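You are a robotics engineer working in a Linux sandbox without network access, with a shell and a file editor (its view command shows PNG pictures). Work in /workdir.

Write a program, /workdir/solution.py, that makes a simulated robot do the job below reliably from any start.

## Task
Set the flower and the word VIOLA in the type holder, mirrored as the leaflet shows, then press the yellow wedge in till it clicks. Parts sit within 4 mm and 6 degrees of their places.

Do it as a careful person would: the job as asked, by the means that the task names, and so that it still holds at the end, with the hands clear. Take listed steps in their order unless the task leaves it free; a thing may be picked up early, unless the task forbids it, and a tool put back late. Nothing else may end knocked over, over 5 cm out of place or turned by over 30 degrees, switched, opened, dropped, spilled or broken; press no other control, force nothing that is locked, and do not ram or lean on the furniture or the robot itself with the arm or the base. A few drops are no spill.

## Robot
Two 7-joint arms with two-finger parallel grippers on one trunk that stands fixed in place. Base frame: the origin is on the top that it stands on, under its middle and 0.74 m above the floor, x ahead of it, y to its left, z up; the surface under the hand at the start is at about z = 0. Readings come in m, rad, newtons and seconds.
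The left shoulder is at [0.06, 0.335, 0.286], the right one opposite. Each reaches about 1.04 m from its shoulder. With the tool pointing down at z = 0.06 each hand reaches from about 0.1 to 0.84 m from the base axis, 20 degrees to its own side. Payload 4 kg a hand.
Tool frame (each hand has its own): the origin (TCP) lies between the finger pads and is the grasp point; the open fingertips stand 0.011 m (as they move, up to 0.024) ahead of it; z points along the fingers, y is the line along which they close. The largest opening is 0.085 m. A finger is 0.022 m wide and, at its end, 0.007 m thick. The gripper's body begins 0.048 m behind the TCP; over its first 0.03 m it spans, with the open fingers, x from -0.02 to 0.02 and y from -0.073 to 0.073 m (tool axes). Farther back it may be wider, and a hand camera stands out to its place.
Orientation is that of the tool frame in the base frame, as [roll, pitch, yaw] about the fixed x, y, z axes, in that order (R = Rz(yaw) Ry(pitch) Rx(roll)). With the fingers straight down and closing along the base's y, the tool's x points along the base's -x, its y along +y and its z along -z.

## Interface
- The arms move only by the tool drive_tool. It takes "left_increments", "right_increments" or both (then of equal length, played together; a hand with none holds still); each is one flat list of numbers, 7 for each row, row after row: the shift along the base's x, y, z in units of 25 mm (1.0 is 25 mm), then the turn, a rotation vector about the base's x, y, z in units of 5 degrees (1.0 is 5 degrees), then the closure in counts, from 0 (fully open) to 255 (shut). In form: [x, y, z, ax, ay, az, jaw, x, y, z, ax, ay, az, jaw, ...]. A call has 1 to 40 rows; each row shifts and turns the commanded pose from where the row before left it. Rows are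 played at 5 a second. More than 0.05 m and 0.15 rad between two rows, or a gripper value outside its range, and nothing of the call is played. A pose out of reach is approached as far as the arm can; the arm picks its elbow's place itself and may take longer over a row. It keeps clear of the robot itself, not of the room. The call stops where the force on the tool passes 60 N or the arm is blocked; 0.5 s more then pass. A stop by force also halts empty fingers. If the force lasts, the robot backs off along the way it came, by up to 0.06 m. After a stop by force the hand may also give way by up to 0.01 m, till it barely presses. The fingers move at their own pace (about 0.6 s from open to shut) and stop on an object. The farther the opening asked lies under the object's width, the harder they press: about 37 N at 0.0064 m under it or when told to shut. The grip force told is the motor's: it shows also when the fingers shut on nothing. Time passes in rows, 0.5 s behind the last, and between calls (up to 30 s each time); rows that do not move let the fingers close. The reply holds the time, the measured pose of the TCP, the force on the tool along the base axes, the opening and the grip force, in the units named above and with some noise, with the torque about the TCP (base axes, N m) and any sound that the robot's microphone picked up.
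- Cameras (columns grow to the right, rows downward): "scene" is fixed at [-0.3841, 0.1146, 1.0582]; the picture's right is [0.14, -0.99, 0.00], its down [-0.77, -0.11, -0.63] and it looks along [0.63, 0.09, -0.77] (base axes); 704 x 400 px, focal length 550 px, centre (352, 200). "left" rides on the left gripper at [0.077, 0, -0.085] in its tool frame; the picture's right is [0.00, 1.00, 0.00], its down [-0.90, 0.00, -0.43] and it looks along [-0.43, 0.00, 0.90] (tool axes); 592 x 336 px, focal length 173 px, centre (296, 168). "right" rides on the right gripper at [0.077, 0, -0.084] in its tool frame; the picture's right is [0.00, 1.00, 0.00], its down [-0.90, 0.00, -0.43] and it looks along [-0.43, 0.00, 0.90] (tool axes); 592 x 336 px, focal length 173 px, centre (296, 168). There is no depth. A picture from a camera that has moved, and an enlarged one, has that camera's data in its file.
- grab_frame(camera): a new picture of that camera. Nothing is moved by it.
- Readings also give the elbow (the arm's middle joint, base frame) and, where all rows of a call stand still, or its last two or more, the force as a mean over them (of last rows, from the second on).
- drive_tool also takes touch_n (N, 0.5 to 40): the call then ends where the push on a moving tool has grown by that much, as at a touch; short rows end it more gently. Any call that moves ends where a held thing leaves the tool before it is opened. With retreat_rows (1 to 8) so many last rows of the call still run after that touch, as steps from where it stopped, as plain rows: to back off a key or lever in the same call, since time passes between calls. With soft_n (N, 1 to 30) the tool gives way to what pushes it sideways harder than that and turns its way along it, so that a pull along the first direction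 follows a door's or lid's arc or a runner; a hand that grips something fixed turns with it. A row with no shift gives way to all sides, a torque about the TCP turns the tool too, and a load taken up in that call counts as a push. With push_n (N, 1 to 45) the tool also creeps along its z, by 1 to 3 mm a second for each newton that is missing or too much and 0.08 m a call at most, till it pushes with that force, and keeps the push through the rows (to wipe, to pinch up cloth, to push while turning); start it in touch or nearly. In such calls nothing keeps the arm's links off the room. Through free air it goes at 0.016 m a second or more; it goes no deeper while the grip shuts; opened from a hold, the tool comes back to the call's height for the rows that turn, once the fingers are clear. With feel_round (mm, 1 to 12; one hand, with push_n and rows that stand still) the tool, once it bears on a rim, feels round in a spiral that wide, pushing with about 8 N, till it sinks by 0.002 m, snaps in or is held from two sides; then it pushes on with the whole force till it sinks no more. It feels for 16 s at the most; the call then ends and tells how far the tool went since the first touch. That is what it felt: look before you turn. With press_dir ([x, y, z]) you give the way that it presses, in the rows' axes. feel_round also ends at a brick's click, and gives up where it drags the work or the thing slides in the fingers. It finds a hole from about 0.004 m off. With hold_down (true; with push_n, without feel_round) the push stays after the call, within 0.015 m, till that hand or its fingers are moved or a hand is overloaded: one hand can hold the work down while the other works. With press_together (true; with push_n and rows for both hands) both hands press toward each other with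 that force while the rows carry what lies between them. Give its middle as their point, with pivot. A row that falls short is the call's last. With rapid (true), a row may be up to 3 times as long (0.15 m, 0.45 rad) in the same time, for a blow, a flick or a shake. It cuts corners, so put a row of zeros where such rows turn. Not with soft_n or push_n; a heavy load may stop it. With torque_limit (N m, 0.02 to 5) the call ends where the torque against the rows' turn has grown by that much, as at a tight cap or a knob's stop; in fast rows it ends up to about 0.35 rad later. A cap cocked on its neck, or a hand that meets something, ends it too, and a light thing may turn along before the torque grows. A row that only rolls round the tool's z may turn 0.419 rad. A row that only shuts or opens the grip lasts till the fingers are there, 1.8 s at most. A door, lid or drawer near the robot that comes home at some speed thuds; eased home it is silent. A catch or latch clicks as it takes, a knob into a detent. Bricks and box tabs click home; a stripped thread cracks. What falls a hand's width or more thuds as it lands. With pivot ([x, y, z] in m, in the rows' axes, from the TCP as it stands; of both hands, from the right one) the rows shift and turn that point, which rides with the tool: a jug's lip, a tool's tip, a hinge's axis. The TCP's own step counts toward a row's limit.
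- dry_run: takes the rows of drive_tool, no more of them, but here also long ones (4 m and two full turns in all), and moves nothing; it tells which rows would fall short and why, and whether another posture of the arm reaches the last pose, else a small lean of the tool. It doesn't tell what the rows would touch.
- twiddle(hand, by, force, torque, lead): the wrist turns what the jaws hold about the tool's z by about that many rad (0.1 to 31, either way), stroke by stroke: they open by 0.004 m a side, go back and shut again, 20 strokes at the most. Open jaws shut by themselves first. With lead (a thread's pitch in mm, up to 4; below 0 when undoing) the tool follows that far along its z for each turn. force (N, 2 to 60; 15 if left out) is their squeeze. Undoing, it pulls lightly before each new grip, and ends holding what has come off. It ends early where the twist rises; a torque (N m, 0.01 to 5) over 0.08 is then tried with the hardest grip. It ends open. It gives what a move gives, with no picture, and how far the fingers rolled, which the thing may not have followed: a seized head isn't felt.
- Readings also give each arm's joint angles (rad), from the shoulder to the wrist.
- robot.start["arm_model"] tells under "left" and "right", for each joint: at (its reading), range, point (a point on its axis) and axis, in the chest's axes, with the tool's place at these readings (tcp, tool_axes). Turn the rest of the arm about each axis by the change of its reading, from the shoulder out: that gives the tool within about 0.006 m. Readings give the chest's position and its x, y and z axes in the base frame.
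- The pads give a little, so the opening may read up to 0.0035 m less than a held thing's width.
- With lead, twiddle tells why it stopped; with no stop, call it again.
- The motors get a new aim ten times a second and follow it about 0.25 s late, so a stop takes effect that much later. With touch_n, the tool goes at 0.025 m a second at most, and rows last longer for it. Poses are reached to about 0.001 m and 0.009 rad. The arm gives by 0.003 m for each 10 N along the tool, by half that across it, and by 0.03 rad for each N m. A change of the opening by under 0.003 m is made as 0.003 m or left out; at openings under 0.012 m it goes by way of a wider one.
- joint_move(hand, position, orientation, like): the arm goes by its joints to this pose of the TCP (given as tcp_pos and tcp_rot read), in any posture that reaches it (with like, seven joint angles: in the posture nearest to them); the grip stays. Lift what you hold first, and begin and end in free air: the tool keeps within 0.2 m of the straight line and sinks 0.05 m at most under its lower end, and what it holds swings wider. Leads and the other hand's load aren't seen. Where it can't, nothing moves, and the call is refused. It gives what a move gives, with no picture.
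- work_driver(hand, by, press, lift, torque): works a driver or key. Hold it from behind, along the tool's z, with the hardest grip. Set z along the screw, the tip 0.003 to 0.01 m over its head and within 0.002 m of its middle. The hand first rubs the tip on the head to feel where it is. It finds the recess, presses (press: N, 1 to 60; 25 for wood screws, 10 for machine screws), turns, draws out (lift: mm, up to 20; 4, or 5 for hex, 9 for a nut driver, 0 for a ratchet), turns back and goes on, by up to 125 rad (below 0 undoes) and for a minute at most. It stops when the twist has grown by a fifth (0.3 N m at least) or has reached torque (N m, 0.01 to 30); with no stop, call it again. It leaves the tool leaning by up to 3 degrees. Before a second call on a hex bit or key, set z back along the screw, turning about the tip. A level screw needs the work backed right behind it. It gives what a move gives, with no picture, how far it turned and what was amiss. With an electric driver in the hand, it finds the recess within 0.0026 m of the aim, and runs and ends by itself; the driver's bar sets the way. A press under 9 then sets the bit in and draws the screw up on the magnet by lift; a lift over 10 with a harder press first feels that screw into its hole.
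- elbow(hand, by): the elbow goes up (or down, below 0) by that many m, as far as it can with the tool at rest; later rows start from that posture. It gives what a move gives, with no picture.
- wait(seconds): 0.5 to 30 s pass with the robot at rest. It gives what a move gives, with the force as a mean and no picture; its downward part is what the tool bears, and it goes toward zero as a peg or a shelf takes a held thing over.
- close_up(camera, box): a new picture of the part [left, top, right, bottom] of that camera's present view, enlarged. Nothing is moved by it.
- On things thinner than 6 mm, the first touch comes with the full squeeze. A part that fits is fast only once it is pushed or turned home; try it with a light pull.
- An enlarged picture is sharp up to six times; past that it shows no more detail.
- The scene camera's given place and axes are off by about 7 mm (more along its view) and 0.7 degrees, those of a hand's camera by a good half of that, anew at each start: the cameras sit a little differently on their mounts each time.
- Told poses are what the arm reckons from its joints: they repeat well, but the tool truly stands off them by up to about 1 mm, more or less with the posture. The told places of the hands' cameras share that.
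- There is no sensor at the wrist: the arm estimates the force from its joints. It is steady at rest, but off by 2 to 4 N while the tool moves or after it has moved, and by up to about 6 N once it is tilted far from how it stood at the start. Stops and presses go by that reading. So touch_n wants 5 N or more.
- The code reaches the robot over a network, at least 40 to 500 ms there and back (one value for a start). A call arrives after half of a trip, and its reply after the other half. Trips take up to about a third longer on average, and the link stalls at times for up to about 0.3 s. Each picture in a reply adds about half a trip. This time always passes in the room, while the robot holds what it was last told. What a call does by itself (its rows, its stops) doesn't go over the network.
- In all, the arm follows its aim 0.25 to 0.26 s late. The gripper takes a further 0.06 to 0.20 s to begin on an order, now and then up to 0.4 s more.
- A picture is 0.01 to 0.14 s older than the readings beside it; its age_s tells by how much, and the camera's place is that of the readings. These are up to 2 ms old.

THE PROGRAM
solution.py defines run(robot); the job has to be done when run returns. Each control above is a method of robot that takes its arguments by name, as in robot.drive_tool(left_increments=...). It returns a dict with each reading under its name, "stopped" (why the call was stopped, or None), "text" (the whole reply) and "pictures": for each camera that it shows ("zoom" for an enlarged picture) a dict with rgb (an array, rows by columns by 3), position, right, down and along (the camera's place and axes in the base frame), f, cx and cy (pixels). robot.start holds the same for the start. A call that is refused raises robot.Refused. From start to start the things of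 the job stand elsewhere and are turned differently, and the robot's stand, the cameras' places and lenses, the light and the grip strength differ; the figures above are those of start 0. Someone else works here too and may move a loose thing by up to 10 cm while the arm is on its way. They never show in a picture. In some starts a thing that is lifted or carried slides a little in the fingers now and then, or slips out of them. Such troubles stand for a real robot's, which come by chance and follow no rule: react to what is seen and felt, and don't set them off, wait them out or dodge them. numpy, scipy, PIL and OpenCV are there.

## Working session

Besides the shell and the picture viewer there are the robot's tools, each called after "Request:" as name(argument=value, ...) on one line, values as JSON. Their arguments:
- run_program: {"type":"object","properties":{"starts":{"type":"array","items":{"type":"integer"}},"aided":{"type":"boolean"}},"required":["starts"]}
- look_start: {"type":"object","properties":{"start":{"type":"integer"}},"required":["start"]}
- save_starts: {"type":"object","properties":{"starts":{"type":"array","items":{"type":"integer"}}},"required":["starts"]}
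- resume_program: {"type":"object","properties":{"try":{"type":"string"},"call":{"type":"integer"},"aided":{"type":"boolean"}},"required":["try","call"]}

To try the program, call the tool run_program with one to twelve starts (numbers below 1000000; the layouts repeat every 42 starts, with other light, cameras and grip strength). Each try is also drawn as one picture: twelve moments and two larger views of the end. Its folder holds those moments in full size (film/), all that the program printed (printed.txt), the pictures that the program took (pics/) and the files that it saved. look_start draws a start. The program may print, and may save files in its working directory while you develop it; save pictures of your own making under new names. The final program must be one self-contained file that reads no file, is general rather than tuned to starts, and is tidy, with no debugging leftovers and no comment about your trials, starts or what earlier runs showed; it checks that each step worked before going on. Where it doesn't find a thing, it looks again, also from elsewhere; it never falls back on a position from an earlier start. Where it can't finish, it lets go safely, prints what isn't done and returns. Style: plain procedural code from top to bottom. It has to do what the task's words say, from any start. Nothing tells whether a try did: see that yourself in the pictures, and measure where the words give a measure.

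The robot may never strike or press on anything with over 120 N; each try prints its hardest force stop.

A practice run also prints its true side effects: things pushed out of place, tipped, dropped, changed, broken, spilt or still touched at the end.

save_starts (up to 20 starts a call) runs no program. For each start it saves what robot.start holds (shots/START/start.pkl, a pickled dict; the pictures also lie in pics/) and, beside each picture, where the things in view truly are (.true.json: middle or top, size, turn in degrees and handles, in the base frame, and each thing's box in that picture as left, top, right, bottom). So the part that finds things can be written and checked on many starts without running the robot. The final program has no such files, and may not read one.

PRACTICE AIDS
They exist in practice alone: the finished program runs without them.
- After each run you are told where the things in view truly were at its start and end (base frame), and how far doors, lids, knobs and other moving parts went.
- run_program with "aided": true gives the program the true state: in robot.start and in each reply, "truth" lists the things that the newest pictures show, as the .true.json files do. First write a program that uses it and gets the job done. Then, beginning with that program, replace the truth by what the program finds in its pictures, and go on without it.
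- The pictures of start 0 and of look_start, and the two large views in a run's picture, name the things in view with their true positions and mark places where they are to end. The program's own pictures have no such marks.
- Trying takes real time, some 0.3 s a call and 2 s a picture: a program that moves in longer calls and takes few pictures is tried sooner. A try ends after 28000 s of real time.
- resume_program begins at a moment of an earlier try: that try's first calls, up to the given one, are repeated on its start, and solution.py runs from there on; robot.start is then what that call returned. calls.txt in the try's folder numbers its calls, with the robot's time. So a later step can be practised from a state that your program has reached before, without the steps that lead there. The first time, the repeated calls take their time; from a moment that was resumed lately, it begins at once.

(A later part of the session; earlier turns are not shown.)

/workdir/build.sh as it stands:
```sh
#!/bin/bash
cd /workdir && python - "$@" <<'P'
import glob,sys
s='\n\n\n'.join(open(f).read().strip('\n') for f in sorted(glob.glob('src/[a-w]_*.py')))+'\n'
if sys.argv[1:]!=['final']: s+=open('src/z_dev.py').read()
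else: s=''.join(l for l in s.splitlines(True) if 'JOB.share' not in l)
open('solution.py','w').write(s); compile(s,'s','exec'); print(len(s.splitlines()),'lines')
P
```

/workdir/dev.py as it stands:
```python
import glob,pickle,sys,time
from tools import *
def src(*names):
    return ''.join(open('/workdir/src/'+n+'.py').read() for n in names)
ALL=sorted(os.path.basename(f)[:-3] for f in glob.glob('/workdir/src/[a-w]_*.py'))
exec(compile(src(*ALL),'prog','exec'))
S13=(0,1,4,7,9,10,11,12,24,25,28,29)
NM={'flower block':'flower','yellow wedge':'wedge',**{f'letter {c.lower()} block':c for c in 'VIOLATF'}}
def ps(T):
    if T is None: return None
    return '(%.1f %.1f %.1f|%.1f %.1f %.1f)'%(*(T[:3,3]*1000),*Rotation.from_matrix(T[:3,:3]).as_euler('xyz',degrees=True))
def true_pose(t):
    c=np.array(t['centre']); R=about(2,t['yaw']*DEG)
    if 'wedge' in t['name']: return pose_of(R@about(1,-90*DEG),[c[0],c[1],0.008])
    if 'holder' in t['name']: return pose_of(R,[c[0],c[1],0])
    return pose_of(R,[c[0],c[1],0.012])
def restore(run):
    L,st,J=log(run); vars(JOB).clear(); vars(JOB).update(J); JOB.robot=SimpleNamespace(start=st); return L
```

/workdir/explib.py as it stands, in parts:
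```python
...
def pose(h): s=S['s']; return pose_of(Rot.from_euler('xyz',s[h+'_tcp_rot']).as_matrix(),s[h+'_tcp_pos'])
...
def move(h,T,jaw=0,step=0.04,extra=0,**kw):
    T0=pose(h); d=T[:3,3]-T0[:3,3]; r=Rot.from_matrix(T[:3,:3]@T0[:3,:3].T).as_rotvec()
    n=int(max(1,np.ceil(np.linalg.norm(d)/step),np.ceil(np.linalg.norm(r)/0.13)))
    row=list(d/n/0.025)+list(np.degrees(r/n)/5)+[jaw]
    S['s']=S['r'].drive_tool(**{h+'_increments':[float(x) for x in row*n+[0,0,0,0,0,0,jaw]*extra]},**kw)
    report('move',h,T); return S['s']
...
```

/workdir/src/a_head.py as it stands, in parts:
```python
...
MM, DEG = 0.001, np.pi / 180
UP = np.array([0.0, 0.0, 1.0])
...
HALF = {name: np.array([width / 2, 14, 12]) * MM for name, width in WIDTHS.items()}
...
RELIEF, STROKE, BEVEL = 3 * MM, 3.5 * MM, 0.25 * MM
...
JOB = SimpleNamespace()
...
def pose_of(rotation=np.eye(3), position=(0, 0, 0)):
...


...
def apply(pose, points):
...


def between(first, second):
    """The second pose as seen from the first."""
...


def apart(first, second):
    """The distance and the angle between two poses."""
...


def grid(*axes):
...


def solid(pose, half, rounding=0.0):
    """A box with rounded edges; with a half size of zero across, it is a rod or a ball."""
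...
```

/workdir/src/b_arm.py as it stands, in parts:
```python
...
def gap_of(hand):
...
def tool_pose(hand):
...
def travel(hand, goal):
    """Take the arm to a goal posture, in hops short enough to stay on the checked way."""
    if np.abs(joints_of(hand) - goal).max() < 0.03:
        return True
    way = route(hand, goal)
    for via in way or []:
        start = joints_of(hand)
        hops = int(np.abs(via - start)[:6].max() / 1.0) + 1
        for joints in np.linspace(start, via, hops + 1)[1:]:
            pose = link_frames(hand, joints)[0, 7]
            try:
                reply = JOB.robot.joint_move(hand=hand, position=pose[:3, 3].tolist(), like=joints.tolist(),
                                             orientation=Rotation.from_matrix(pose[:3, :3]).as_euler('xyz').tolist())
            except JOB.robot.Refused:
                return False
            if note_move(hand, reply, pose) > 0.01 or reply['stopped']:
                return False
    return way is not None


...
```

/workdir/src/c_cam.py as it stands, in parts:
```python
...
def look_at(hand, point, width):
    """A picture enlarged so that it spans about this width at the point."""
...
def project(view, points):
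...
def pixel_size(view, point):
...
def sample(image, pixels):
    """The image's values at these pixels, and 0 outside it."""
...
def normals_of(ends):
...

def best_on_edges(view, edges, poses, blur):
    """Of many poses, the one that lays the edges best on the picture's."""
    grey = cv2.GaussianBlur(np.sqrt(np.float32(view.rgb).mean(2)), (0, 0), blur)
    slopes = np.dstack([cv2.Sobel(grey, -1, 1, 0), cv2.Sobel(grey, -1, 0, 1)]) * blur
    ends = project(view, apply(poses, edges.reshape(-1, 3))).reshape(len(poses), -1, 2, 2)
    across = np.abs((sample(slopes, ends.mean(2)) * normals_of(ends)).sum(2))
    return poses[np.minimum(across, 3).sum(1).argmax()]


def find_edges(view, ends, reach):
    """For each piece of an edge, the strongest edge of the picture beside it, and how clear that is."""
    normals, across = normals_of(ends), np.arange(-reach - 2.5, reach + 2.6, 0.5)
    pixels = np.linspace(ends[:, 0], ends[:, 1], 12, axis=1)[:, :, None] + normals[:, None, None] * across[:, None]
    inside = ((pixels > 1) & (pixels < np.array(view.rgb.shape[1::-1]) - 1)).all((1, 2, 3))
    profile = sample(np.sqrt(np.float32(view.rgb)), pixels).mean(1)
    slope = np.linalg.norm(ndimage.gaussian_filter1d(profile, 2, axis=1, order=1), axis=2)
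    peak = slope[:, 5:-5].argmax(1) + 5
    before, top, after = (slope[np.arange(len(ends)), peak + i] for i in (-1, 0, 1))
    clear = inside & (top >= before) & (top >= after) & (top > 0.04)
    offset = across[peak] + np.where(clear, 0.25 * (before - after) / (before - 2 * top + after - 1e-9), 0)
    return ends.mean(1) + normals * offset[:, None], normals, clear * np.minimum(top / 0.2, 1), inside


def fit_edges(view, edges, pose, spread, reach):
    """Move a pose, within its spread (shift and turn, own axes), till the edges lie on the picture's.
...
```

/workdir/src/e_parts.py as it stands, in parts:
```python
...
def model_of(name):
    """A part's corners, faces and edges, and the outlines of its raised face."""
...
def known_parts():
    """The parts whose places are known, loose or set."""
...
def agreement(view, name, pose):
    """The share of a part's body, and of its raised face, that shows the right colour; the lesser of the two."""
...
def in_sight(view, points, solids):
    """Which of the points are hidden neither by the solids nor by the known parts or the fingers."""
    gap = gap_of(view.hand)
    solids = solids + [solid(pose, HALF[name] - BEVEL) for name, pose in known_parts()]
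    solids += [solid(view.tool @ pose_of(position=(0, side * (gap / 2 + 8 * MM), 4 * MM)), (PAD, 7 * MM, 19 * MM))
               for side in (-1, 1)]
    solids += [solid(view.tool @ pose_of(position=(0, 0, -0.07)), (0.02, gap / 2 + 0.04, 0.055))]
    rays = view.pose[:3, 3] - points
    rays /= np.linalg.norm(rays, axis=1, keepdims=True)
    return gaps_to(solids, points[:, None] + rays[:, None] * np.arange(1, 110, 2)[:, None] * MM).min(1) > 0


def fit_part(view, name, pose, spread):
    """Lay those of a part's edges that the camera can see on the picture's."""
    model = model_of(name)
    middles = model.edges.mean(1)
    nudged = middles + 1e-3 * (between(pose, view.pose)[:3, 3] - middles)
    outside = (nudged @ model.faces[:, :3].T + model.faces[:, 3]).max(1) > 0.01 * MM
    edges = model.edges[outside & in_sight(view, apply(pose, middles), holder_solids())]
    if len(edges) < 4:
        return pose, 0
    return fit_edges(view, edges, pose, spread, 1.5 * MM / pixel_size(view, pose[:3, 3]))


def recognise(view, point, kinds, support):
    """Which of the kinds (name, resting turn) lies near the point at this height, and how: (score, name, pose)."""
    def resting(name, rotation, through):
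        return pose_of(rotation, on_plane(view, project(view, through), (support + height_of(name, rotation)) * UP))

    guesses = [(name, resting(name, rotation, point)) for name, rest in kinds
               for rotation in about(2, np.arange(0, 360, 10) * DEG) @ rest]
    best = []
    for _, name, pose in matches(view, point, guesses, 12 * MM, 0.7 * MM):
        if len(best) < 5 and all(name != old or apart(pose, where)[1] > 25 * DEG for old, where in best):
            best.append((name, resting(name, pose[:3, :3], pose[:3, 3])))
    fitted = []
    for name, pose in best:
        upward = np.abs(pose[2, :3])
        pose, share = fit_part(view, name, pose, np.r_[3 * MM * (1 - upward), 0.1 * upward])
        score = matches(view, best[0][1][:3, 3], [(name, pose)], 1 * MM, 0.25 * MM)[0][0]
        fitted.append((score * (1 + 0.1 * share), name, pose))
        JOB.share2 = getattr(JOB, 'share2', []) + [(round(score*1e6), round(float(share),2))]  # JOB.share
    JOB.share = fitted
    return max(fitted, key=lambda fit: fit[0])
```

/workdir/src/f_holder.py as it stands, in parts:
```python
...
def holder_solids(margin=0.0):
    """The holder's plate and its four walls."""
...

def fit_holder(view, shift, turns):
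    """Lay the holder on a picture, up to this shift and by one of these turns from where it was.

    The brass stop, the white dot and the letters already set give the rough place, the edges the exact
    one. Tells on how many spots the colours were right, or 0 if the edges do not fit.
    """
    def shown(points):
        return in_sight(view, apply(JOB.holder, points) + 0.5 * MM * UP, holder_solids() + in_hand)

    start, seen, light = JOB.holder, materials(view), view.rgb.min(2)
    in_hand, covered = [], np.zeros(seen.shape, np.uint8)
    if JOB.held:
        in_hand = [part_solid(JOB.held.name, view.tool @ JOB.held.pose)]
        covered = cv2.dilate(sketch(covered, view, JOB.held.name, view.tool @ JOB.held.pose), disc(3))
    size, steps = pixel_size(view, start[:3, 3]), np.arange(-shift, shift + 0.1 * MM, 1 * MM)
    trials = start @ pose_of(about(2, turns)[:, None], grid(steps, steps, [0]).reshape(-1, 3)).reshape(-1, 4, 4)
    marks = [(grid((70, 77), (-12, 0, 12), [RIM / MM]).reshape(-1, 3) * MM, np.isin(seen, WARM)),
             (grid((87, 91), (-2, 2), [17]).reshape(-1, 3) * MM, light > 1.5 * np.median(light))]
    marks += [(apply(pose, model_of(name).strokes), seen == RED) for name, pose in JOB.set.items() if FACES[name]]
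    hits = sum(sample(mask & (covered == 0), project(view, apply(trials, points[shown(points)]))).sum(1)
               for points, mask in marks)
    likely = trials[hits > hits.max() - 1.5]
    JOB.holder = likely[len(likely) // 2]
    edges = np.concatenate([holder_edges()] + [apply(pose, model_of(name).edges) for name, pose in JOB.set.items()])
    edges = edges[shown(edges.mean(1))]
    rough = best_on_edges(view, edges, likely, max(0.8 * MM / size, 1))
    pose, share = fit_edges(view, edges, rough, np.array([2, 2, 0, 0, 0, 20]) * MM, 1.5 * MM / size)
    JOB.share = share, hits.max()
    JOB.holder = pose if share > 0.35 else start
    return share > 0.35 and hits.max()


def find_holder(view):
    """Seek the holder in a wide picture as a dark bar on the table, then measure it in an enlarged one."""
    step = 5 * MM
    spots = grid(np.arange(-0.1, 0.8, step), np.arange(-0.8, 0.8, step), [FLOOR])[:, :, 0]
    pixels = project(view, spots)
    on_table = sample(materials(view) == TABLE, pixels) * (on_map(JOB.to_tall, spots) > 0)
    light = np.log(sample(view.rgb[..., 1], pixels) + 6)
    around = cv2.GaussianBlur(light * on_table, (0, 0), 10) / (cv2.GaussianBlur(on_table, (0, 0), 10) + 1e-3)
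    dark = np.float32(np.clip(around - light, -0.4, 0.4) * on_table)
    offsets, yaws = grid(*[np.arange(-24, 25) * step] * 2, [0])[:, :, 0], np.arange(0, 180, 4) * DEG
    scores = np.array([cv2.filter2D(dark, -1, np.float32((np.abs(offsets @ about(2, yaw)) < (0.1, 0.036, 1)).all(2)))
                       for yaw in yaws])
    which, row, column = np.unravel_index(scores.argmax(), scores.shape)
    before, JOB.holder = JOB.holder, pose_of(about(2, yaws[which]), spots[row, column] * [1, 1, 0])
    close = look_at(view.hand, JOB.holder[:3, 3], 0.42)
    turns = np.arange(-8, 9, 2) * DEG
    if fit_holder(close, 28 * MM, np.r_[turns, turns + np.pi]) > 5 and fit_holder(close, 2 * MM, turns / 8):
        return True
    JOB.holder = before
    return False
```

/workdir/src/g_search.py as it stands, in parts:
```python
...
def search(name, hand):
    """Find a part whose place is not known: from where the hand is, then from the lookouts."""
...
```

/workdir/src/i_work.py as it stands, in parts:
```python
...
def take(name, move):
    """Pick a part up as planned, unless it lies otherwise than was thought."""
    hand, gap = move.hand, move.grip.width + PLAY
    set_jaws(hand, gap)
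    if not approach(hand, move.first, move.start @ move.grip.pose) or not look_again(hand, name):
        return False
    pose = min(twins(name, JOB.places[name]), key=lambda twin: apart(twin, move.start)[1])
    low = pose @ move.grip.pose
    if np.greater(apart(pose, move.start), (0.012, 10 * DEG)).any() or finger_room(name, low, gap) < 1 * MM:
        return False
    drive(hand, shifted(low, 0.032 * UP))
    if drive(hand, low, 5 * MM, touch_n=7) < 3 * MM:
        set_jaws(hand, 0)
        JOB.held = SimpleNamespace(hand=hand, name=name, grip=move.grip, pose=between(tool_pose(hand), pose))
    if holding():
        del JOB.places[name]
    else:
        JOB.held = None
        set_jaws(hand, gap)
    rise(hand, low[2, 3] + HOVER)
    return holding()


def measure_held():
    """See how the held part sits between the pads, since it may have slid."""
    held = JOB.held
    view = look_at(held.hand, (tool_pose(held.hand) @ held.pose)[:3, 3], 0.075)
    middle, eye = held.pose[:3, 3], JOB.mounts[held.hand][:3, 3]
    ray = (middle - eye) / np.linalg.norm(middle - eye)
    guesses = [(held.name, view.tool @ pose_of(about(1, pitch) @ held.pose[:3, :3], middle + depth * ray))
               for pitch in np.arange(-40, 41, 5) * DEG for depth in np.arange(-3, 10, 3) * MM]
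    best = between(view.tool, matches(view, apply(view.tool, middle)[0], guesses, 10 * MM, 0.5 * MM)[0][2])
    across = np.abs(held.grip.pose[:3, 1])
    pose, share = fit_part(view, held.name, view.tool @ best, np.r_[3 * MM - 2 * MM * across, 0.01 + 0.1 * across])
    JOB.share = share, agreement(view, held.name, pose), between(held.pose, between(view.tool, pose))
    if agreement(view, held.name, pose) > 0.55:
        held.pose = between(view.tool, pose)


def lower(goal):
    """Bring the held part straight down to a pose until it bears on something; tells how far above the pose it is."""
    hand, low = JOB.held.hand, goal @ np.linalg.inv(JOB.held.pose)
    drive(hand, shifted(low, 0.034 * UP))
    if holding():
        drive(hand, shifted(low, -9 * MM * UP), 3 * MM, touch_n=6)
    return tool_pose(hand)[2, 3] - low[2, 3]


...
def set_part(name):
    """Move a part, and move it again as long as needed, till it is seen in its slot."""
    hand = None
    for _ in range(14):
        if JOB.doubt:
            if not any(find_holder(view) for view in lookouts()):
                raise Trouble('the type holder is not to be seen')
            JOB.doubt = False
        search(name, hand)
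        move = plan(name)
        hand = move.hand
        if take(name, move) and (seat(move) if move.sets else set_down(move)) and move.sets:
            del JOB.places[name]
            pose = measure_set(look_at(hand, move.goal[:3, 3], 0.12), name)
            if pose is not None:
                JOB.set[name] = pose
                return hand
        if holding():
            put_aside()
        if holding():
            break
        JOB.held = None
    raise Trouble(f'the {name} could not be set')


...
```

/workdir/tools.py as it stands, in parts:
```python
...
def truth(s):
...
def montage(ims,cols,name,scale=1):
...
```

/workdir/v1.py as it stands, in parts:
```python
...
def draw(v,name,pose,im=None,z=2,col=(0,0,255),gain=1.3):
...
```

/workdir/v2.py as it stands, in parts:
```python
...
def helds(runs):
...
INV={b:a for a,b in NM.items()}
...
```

```bash
cd /workdir && python - <<'E'
def sub(f,a,b):
    s=open(f).read(); assert a in s,(f,a); open(f,'w').write(s.replace(a,b))
def cut(f,a,b,new):
    s=open(f).read(); i=s.index(a); j=s.index(b,i); open(f,'w').write(s[:i]+new+s[j:])
sub('src/e_parts.py',"fitted.append((score * (1 + 0.1 * share), name, pose))","fitted.append((score + 200 * MM ** 2 * share, name, pose))")
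cut('src/c_cam.py','def best_on_edges','def find_edges','''def best_on_edges(view, edges, poses, blur, handicaps=0):
    """Of many poses, the one that lays the edges best on the picture's."""
    image = cv2.GaussianBlur(np.sqrt(np.float32(view.rgb)), (0, 0), blur)
    ends = project(view, apply(poses, edges.reshape(-1, 3))).reshape(len(poses), -1, 2, 2)
    middles, normals = ends.mean(2), normals_of(ends)
    slopes = sum(sample(cv2.Sobel(image, -1, 1 - i, i), middles) * normals[..., i, None] for i in (0, 1))
    return poses[(np.minimum(np.linalg.norm(slopes, axis=2) * blur / 5, 1).sum(1) - handicaps).argmax()]


''')
cut('src/e_parts.py','def fit_part','def recognise','''def visible_edges(view, name, pose):
    """Those of a part's edges that the camera can see."""
    model = model_of(name)
    middles = model.edges.mean(1)
    nudged = middles + 1e-3 * (between(pose, view.pose)[:3, 3] - middles)
    outside = (nudged @ model.faces[:, :3].T + model.faces[:, 3]).max(1) > 0.01 * MM
    return model.edges[outside & in_sight(view, apply(pose, middles), holder_solids())]


def fit_part(view, name, pose, spread):
    """Lay a part's edges on the picture's."""
    edges = visible_edges(view, name, pose)
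    if len(edges) < 4:
        return pose, 0
    return fit_edges(view, edges, pose, spread, 1.5 * MM / pixel_size(view, pose[:3, 3]))


''')
cut('src/i_work.py','def measure_held','def lower','''def measure_held():
    """See how the held part sits between the pads, since it may have slid or turned."""
    held = JOB.held
    taken = tool_pose(held.hand) @ np.linalg.inv(held.grip.pose)
    view = look_at(held.hand, taken[:3, 3], 0.085)
    aside, down, turn = grid(np.arange(-6, 6.1, 0.5) * MM, np.arange(-4, 14.1, 0.5) * MM, np.arange(-24, 25, 3) * DEG).reshape(-1, 3).T
    hinge = view.tool[:3, 1]
    trials = pose_of(Rotation.from_rotvec(np.outer(turn, hinge)).as_matrix() @ taken[:3, :3],
                     taken[:3, 3] + np.outer(aside, np.cross(hinge, UP)) - np.outer(down, UP))
    handicaps = np.abs(aside) / (1.2 * MM) + np.abs(down) / (3 * MM) + np.abs(turn) / (5 * DEG)
    best = best_on_edges(view, visible_edges(view, held.name, taken), trials, 0.4 * MM / pixel_size(view, taken[:3, 3]), handicaps)
    held.pose = between(view.tool, best)
    JOB.share = agreement(view, held.name, best), between(taken, best)


''')
sub('src/i_work.py',"pose=between(tool_pose(hand), pose))","pose=np.linalg.inv(move.grip.pose))")
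sub('src/b_arm.py',"hops = int(np.abs(via - start)[:6].max() / 1.0) + 1","hops = int(np.abs((via - start) * [1, 1, 1, 1, 1, 1, 0.6]).max()) + 1")
sub('src/f_holder.py','''def fit_holder(view, shift, turns):
    """Lay the holder on a picture, up to this shift and by one of these turns from where it was.

    The brass stop, the white dot and the letters already set give the rough place, the edges the exact
    one. Tells on how many spots the colours were right, or 0 if the edges do not fit.
    """''','''def fit_holder(view, shift, turns, least=0):
    """Lay the holder on a picture, up to this shift and by one of these turns from where it was; tells whether it fits.

    Spots on the brass stop, the white dot and the letters already set give the rough place; at least
    so many have to show their colour. The edges give the exact place.
    """''')
sub('src/f_holder.py','''    hits = sum(sample(mask & (covered == 0), project(view, apply(trials, points[shown(points)]))).sum(1)
               for points, mask in marks)
''','''    marks = [(points[shown(points)], mask & (covered == 0)) for points, mask in marks]
    hits = sum(sample(mask, project(view, apply(trials, points))).sum(1) for points, mask in marks)
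    due = sum(sample(covered == 0, project(view, apply(start, points))).sum() for points, _ in marks)
''')
sub('src/f_holder.py','''    JOB.share = share, hits.max()
    JOB.holder = pose if share > 0.35 else start
    return share > 0.35 and hits.max()
''','''    JOB.share = share, hits.max(), due
    fits = share > 0.35 and hits.max() >= max(least, due / 2 - 2)
    JOB.holder = pose if fits else start
    return fits
''')
sub('src/f_holder.py',"np.r_[turns, turns + np.pi]) > 5 and","np.r_[turns, turns + np.pi], 5.5) and")
sub('src/i_work.py',"for _ in range(14):","for _ in range(30):")
E
cat > v6.py <<'E'
from v2 import *
ims=[]; last=None
for run,v in helds(sys.argv[1:]):
    h=JOB.held; dev.look_at=lambda *a:v
    t=time.time(); measure_held(); t=time.time()-t
    e=(np.array(v.truth[INV[h.name]]['centre'])-[0,0,0.0013*(h.name!='wedge')]-(v.tool@h.pose)[:3,3])*1000
    d=between(np.linalg.inv(h.grip.pose),h.pose); s=apart(np.eye(4),d)
    print('%s%.0f e(%.1f %.1f) s(%.1f %.0f)'%(h.name[0],v.t,e@np.cross(v.tool[:3,1],UP),e[2],s[0]*1000,s[1]/DEG),end=' | ')
    if s[0]>0.0015 or s[1]>0.04:
        im=draw(v,h.name,v.tool@h.pose,z=1,col=(0,255,0))[:,140:452].copy()
        cv2.putText(im,'%s %.0f'%(run[2:3]+run[9:],v.t),(3,18),0,0.65,(255,255,255),2); ims.append(im)
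print(t)
if ims: montage(ims,5,'m.png',0.8)
E
export OMP_NUM_THREADS=1; python v6.py 014_start0 015_start0 015_start7; python v3.py 014_start0 015_start0 015_start7
```

```text
f51 e(1.2 0.2) s(0.5 0) | V86 e(1.0 0.2) s(3.5 0) | I108 e(1.6 0.6) s(0.0 0) | O136 e(0.9 0.4) s(0.1 0) | L168 e(0.5 0.4) s(0.0 0) | L190 e(0.4 1.0) s(0.1 0) | L211 e(0.5 0.6) s(0.9 0) | L216 e(0.7 0.9) s(1.6 0) | L237 e(0.3 0.6) s(0.4 0) | L242 e(1.0 -0.4) s(3.0 0) | L264 e(1.3 1.6) s(0.7 0) | L285 e(0.8 1.1) s(1.5 0) | f48 e(1.0 0.3) s(0.0 0) | V90 e(1.1 -0.2) s(0.5 0) | I112 e(1.1 0.3) s(1.0 0) | O141 e(0.9 -0.5) s(0.5 0) | O144 e(0.7 0.9) s(0.5 0) | O182 e(0.9 -0.2) s(0.5 0) | O185 e(0.9 0.9) s(1.1 0) | O221 e(1.4 0.3) s(0.5 0) | L256 e(0.5 0.4) s(0.5 0) | A283 e(0.9 0.7) s(0.7 0) | w319 e(0.9 1.6) s(1.1 0) | w338 e(0.3 1.0) s(0.7 0) | w364 e(0.4 -1.8) s(0.5 0) | w408 e(2.4 -0.9) s(1.5 0) | w411 e(0.1 0.4) s(1.5 0) | w444 e(2.6 -0.6) s(2.0 3) | w467 e(1.8 0.9) s(0.1 0) | w486 e(0.9 0.5) s(0.1 0) | w537 e(-0.1 1.8) s(0.1 0) | w558 e(0.7 1.0) s(0.6 0) | w561 e(0.8 0.5) s(0.5 0) | w568 e(0.9 1.1) s(0.6 0) | w577 e(0.2 2.2) s(0.7 0) | w586 e(0.4 0.7) s(0.4 0) | w594 e(0.7 1.4) s(0.5 0) | w601 e(0.8 0.8) s(0.5 0) | w610 e(1.0 1.0) s(0.6 0) | w618 e(-0.3 2.2) s(1.4 3) | f56 e(2.7 3.5) s(3.0 9) | f59 e(1.7 1.8) s(1.1 0) | f90 e(0.0 1.2) s(1.0 0) | V227 e(0.4 -0.3) s(0.0 0) | 0.09178805351257324
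014_start0 fl -1.3,-0.1,0.6 s0.81 | Vr 1.4,0.8,-0.1 s0.52 | Ir 1.6,-0.5,1.4 s0.54 | Or -1.3,0.3,0.4 s0.61 | Lr 1.1,0.4,0.4 s0.59 | Lr 1.1,0.3,0.7 s0.57 | Lr 0.5,1.5,0.4 s0.56 | Lr 0.6,0.4,0.8 s0.57 | Lr 1.1,0.5,0.4 s0.54 | Lr 0.6,0.4,0.5 s0.59
015_start0 fr -1.0,-0.3,0.4 s0.65 | Vr 1.6,1.0,-0.3 s0.61 | Ir 2.1,1.0,0.3 s0.49 | Or -3.4,0.1,-0.2 s0.47 | Or -1.1,0.5,0.0 s0.65 | Or -1.3,0.7,0.1 s0.57 | Lr 1.1,1.1,0.1 s0.53 | Ar 1.0,0.4,0.1 s0.54 | wl 1.6,0.7,0.2 s0.58 | wl -1.3,1.0,-0.0 s0.64
015_start7 fl -2.1,0.4,-0.1 s0.78 | fl 1.5,-0.0,0.3 s0.72
```

View /workdir/m.png

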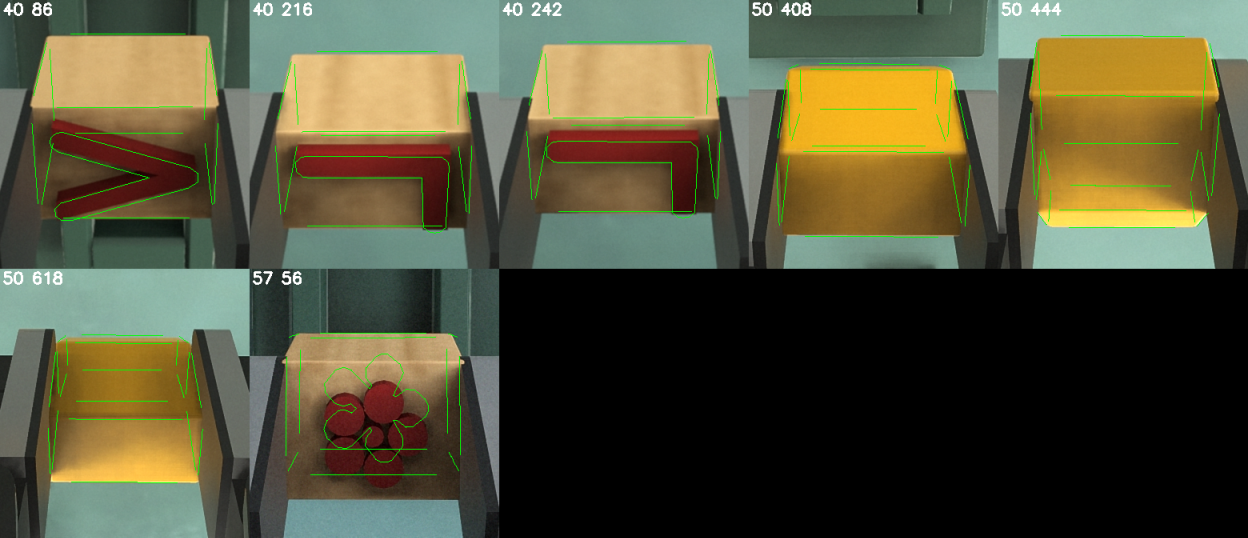

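```bash
cd /workdir && python - <<'E'
def sub(f,a,b):
    s=open(f).read(); assert a in s,(f,a); open(f,'w').write(s.replace(a,b))
def cut(f,a,b,new):
    s=open(f).read(); i=s.index(a); j=s.index(b,i); open(f,'w').write(s[:i]+new+s[j:])
cut('src/e_parts.py','    gap = gap_of(view.hand)\n','    rays = view.pose','''    pad = gap_of(view.hand) / 2 / MM
    gripper = [((0, pad + 8, 4), (11, 7, 19)), ((0, pad + 24, -40), (20, 22, 25)), ((0, 30, -90), (20, 30, 43))]
    solids = solids + [solid(pose, HALF[name] - BEVEL) for name, pose in known_parts()] + [
        solid(view.tool @ pose_of(position=np.multiply(middle, (1, side, 1)) * MM), np.multiply(half, MM))
        for (middle, half), side in product(gripper, (-1, 1))]
''')
E
export OMP_NUM_THREADS=1; python v6.py 015_start7; python v3.py 015_start0 015_start7; ./build.sh
cat > sm.py <<'E'
# short per-run summary
import sys,re,glob
for pat in sys.argv[1:]:
  for d in sorted(glob.glob(f'/workdir/runs/{pat}*'),key=lambda d:int(d.split('start')[1])):
    o=[]
    try: lines=open(d+'/out.txt').read().replace('np.','').split('\n')
    except FileNotFoundError: continue
    for l in lines:
        m=re.match(r"\s*([\d.]+) +(.*)",l)
        if not m: continue
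        t,l=m.groups()
        if l.startswith('plan'):
            a=re.match(r"plan \('(\w+)', '(\w)\w+', '(\w+)', (\d+), (-?\d+), (-?\d+)",l).groups()
            o.append(f"\n  {float(t):.0f}:{a[0][0]}" if not o or last!=a[0] else f" {float(t):.0f}:"); last=a[0]
            o.append(f"[{a[1]}{'' if a[3]=='28' else 'x'} {a[4]}"+('' if a[2]=='sets' else '>'+a[5])+']')
        elif 'left the tool' in l: o.append(' SLIP')
        elif l.startswith('take') and 'False' in l: o.append(' notake')
        elif l.startswith('lower'): o.append(' h'+l.split()[1])
        elif l.startswith('seat') and 'False' in l: o.append(' noseat')
        elif l.startswith('set_down') and 'False' in l: o.append(' nodown')
        elif l.startswith('fit_holder (False'): o.append(' NOFIT')
        elif l.startswith('measure_set'):
            a=re.search(r"'\((\S+) (\S+) (\S+)\|",l)
            o.append((' ok' if ', True' in l else ' MISFIT')+(f'({a[1]})' if a else ''))
        elif l.startswith('measure_held'):
            a=re.search(r"'\((\S+) (\S+) (\S+)\|(\S+) (\S+) (\S+)\)",l); v=[float(x) for x in a.groups()]
            if max(map(abs,v[:3]))>2 or max(map(abs,v[3:]))>4: o.append(f' slid({v[0]},{v[2]},{v[4]:.0f})')
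        elif 'REFUSED' in l: o.append(' REFUSED')
        elif l.startswith('travel') and 'False' in l: o.append(' notravel')
        elif 'DQ' in l and o and 'SLIP' not in o[-1]: o.append(' DQ')
        elif l.startswith('> ') and 'search' not in l: o.append(' >'+l.split()[1])
        elif 'TEXT' in l: o.append(' {'+l[l.index('['):][:50]+'}')
        elif l.startswith('END'): o.append(f' END t{t} cpu{l.split()[-1]}')
    s=''.join(o)
    s=re.sub(r"\n  \d+:(\w)\[(\w) (-?\d+)\] h(\S+) ok\((\S+)\)(?=\n)",r" \1\2\3:\4/\5",s)
    print(d.split('/')[-1],s)
E
python sm.py 015
```

```text
f56 e(1.7 1.0) s(1.1 3) | f59 e(1.7 1.3) s(1.0 0) | f90 e(0.0 1.2) s(1.0 0) | V227 e(0.4 -0.3) s(0.0 0) | 0.13864374160766602
015_start0 fr -1.0,-0.4,0.5 s0.56 | Vr 1.6,1.0,-0.3 s0.61 | Ir 2.5,0.9,0.1 s0.51 | Or -1.2,0.4,0.7 s0.56 | Or -1.1,0.4,-0.1 s0.62 | Or -3.7,0.8,0.1 s0.56 | Lr 1.1,1.1,0.1 s0.53 | Ar 1.0,0.5,0.1 s0.53 | wl 1.6,0.7,0.2 s0.57 | wl -1.3,3.3,2.7 s0.63
015_start7 fl -2.1,0.4,-0.1 s0.78 | fl 1.5,-0.1,0.4 s0.70
1351 lines
015_start0  fr0:-1.4/-0.6
  60:V[r 0] notake 70:[r 0] notake 70:[r 0] slid(1.0,2.7,1) h2.5 ok(-2.1) Ir0:0.6/-2.0
  124:O[r 0] slid(-0.1,-2.4,6) noseat >put_aside slid(1.5,0.8,-6) h-1.5 162:[r 0] noseat >put_aside slid(1.8,-3.2,0) h-2.0 202:[r 0] slid(-0.3,2.3,-1) h2.5 ok(-1.1) Lr0:0.2/-0.6 Ar0:-1.2/-1.2
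  294:w[l -40>50] REFUSED notravel nodown >put_aside h-0.2 327:[l -40>50] REFUSED notravel nodown >put_aside h-0.1 346:[l -40>50] h2.0 371:[l 0] SLIP notake 383:[lx 0>0] notake 393:[l 0] slid(6.0,9.1,0) noseat >put_aside h9.7 nodown SLIP notravel nodown 419:[l 0] SLIP notravel noseat 430:[l 0>0] slid(1.3,0.3,8) h3.0 452:[l -40>50] REFUSED notravel nodown >put_aside slid(2.2,0.9,-10) h3.9 474:[l -40>50] REFUSED notravel nodown >put_aside slid(1.7,0.9,-8) h2.8 494:[l -40>50] SLIP notravel nodown 514:[l 50>-40] slid(-2.8,-0.7,2) h-2.1 545:[l 0] slid(-5.8,8.6,-4) noseat >put_aside slid(-6.7,10.9,4) h19.2 nodown h19.2 nodown h18.8 nodown h19.0 nodown h18.8 nodown h18.8 nodown >let_go >put_aside h18.9 nodown h19.3 nodown SLIP notravel nodown END t640.8 cpu76
015_start7 
  24:f[l 20] noseat >put_aside h2.5 75:[l -10] h-0.1 ok(0.9)
  102:V[l 20] notake 120:[l -20] notake 132:[l -20] notake 144:[l -20] notake 149:[rx 0>0] notake notravel 192:[l -20] SLIP notravel noseat 210:[lx 0>0] slid(0.5,3.3,-0) h3.8 235:[l 20] notake notravel 256:[l 20] notake notravel 280:[l 20] notake notravel 305:[l 20] notake notravel 329:[l 20] notake notravel 353:[l 20] notake notravel 376:[l 20] notake >let_go END t396.9 cpu49
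```

Request:
run_program(starts=[0,7,12], aided=true)

```text
start 0: the program ran to its end; ended at 333 s after 224 calls; force stops 0; side effects: none; picture: runs/017_start0/film.png
truly, at the start (base frame, m): type holder middle [0.308, 0.234, 0.014], turned -132.0 degrees; flower block middle [0.416, 0.234, 0.013], turned 175.0 degrees; letter v block middle [0.363, 0.163, 0.013], turned 55.0 degrees; letter i block middle [0.286, 0.096, 0.013], turned -150.0 degrees; letter o block middle [0.461, 0.166, 0.013], turned 60.0 degrees; letter l block middle [0.185, 0.266, 0.013], turned 13.0 degrees; letter a block middle [0.21, 0.057, 0.013], turned -108.0 degrees; yellow wedge middle [0.374, 0.421, 0.008], turned -67.0 degrees; leaflet middle [0.567, 0.051, 0.133], turned -140.0 degrees; letter t block middle [0.437, 0.397, 0.013], turned -131.0 degrees; letter f block middle [0.14, 0.1, 0.013], turned -141.0 degrees
truly, at the end (base frame, m): type holder middle [0.308, 0.234, 0.014], turned -132.0 degrees; flower block middle [0.27, 0.192, 0.029], turned -132.0 degrees; letter v block middle [0.285, 0.208, 0.029], turned -132.0 degrees; letter i block middle [0.296, 0.22, 0.029], turned -132.0 degrees; letter o block middle [0.308, 0.233, 0.029], turned 48.0 degrees; letter l block middle [0.321, 0.248, 0.029], turned -132.0 degrees; letter a block middle [0.334, 0.262, 0.029], turned -132.0 degrees; yellow wedge middle [0.348, 0.278, 0.031], turned -132.0 degrees
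The line is set and the wedge has clicked.

start 7: the program ran to its end; ended at 519 s after 301 calls; force stops 0; side effects: ty f was pushed out of place; picture: runs/017_start7/film.png
truly, at the start (base frame, m): type holder middle [0.223, 0.421, 0.014], turned 51.0 degrees; flower block middle [0.298, 0.248, 0.013], turned 69.0 degrees; letter v block middle [0.438, 0.08, 0.013], turned -115.0 degrees; letter i block middle [0.413, 0.22, 0.013], turned -165.0 degrees; letter o block middle [0.349, 0.126, 0.013], turned 6.0 degrees; letter l block middle [0.303, 0.321, 0.013], turned 86.0 degrees; letter a block middle [0.198, 0.122, 0.013], turned 11.0 degrees; yellow wedge middle [0.126, 0.177, 0.008], turned 147.0 degrees; leaflet middle [0.599, 0.02, 0.133], turned -131.0 degrees; letter t block middle [0.437, 0.397, 0.013], turned -131.0 degrees; letter f block middle [0.14, 0.1, 0.013], turned -141.0 degrees
truly, at the end (base frame, m): type holder middle [0.223, 0.421, 0.014], turned 51.0 degrees; flower block middle [0.258, 0.465, 0.029], turned 51.0 degrees; letter v block middle [0.245, 0.448, 0.029], turned 51.0 degrees; letter i block middle [0.235, 0.435, 0.029], turned -129.0 degrees; letter o block middle [0.222, 0.42, 0.029], turned 51.0 degrees; letter l block middle [0.203, 0.395, 0.029], turned 50.0 degrees; letter a block middle [0.198, 0.122, 0.013], turned 11.0 degrees; yellow wedge middle [0.126, 0.177, 0.008], turned 147.0 degrees
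Not done, because the L is out of reach. Still to set: L, A, wedge.

start 12: the program ran to its end; ended at 328 s after 209 calls; force stops 0; side effects: none; picture: runs/017_start12/film.png
truly, at the start (base frame, m): type holder middle [0.207, 0.153, 0.014], turned -94.0 degrees; flower block middle [0.131, 0.147, 0.013], turned 30.0 degrees; letter v block middle [0.211, -0.007, 0.013], turned -1.0 degrees; letter i block middle [0.037, 0.148, 0.013], turned -95.0 degrees; letter o block middle [0.271, -0.028, 0.013], turned -164.0 degrees; letter l block middle [0.064, 0.227, 0.013], turned 90.0 degrees; letter a block middle [0.118, -0.038, 0.013], turned 25.0 degrees; yellow wedge middle [0.311, 0.094, 0.008], turned -106.0 degrees; leaflet middle [0.536, 0.114, 0.133], turned -73.0 degrees; letter t block middle [0.178, 0.34, 0.013], turned -86.0 degrees; letter f block middle [0.178, -0.08, 0.013], turned -96.0 degrees
truly, at the end (base frame, m): type holder middle [0.207, 0.153, 0.014], turned -94.0 degrees; flower block middle [0.202, 0.097, 0.029], turned -94.0 degrees; letter v block middle [0.204, 0.118, 0.029], turned -94.0 degrees; letter i block middle [0.205, 0.135, 0.029], turned -94.0 degrees; letter o block middle [0.207, 0.152, 0.029], turned -94.0 degrees; letter l block middle [0.208, 0.172, 0.029], turned -94.0 degrees; letter a block middle [0.21, 0.192, 0.029], turned -93.0 degrees; yellow wedge middle [0.211, 0.212, 0.031], turned 87.0 degrees
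The line is set and the wedge has clicked.
```

```bash
cd /workdir; python sm.py 017
```

```text
017_start0  fr0:-0.9/-0.7 Vr0:-0.6/-0.8 Ir0:0.0/-0.6 Or0:-1.1/-1.4
  142:L[r 0] SLIP notravel noseat 159:[r 0] h-0.6 ok(-1.5) Ar0:-0.9/-0.3
  214:w[l -40>50] slid(-2.5,-2.0,0) SLIP h11.3 nodown 263:[l -40>50] h3.3 296:[l 0] h-0.3 ok(-0.3) >press_wedge {['heard: snap']} >inspect ok(0.4) ok(0.2) ok(-0.2) ok(-1.6) ok(0.8) ok(0.5) ok(-1.2) >let_go END t333.0 cpu28
017_start7  fl20:-0.1/0.1
  69:V[l -10] slid(-0.0,-3.0,0) h-0.5 ok(0.2) Il-10:-0.3/0.4 Ol20:-0.3/-0.5
  162:L[l 30] h-0.4 MISFIT(3.7) notravel 213:[l 30] h-1.1 MISFIT(5.0) notravel notravel 306:[l 30] DQ h-0.4 MISFIT(4.8) notravel 368:[lx -40>50] notake 378:[rx 0>0] notake 392:[rx -40>50] notake 400:[rx -40>50] h6.0 nodown >put_aside REFUSED notravel nodown h-0.9 443:[rx -40>50] notake notravel notravel >let_go END t518.9 cpu42
017_start12  fr0:-0.7/0.9 Vr0:-0.4/0.8 Ir0:-0.2/1.1
  129:O[r 0] notake 141:[r 0] notake 141:[r 0] h-0.3 ok(-0.8) Lr-10:0.4/1.5 Ar10:-0.8/-0.5
  239:w[l -40>50] slid(-2.5,1.0,9) h3.2 279:[r 0] h-0.1 ok(-1.5) >press_wedge {['heard: snap']} >inspect ok(1.0) ok(-0.1) ok(-0.1) ok(-1.1) ok(0.9) ok(-0.2) ok(-0.4) >let_go END t327.6 cpu22
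```

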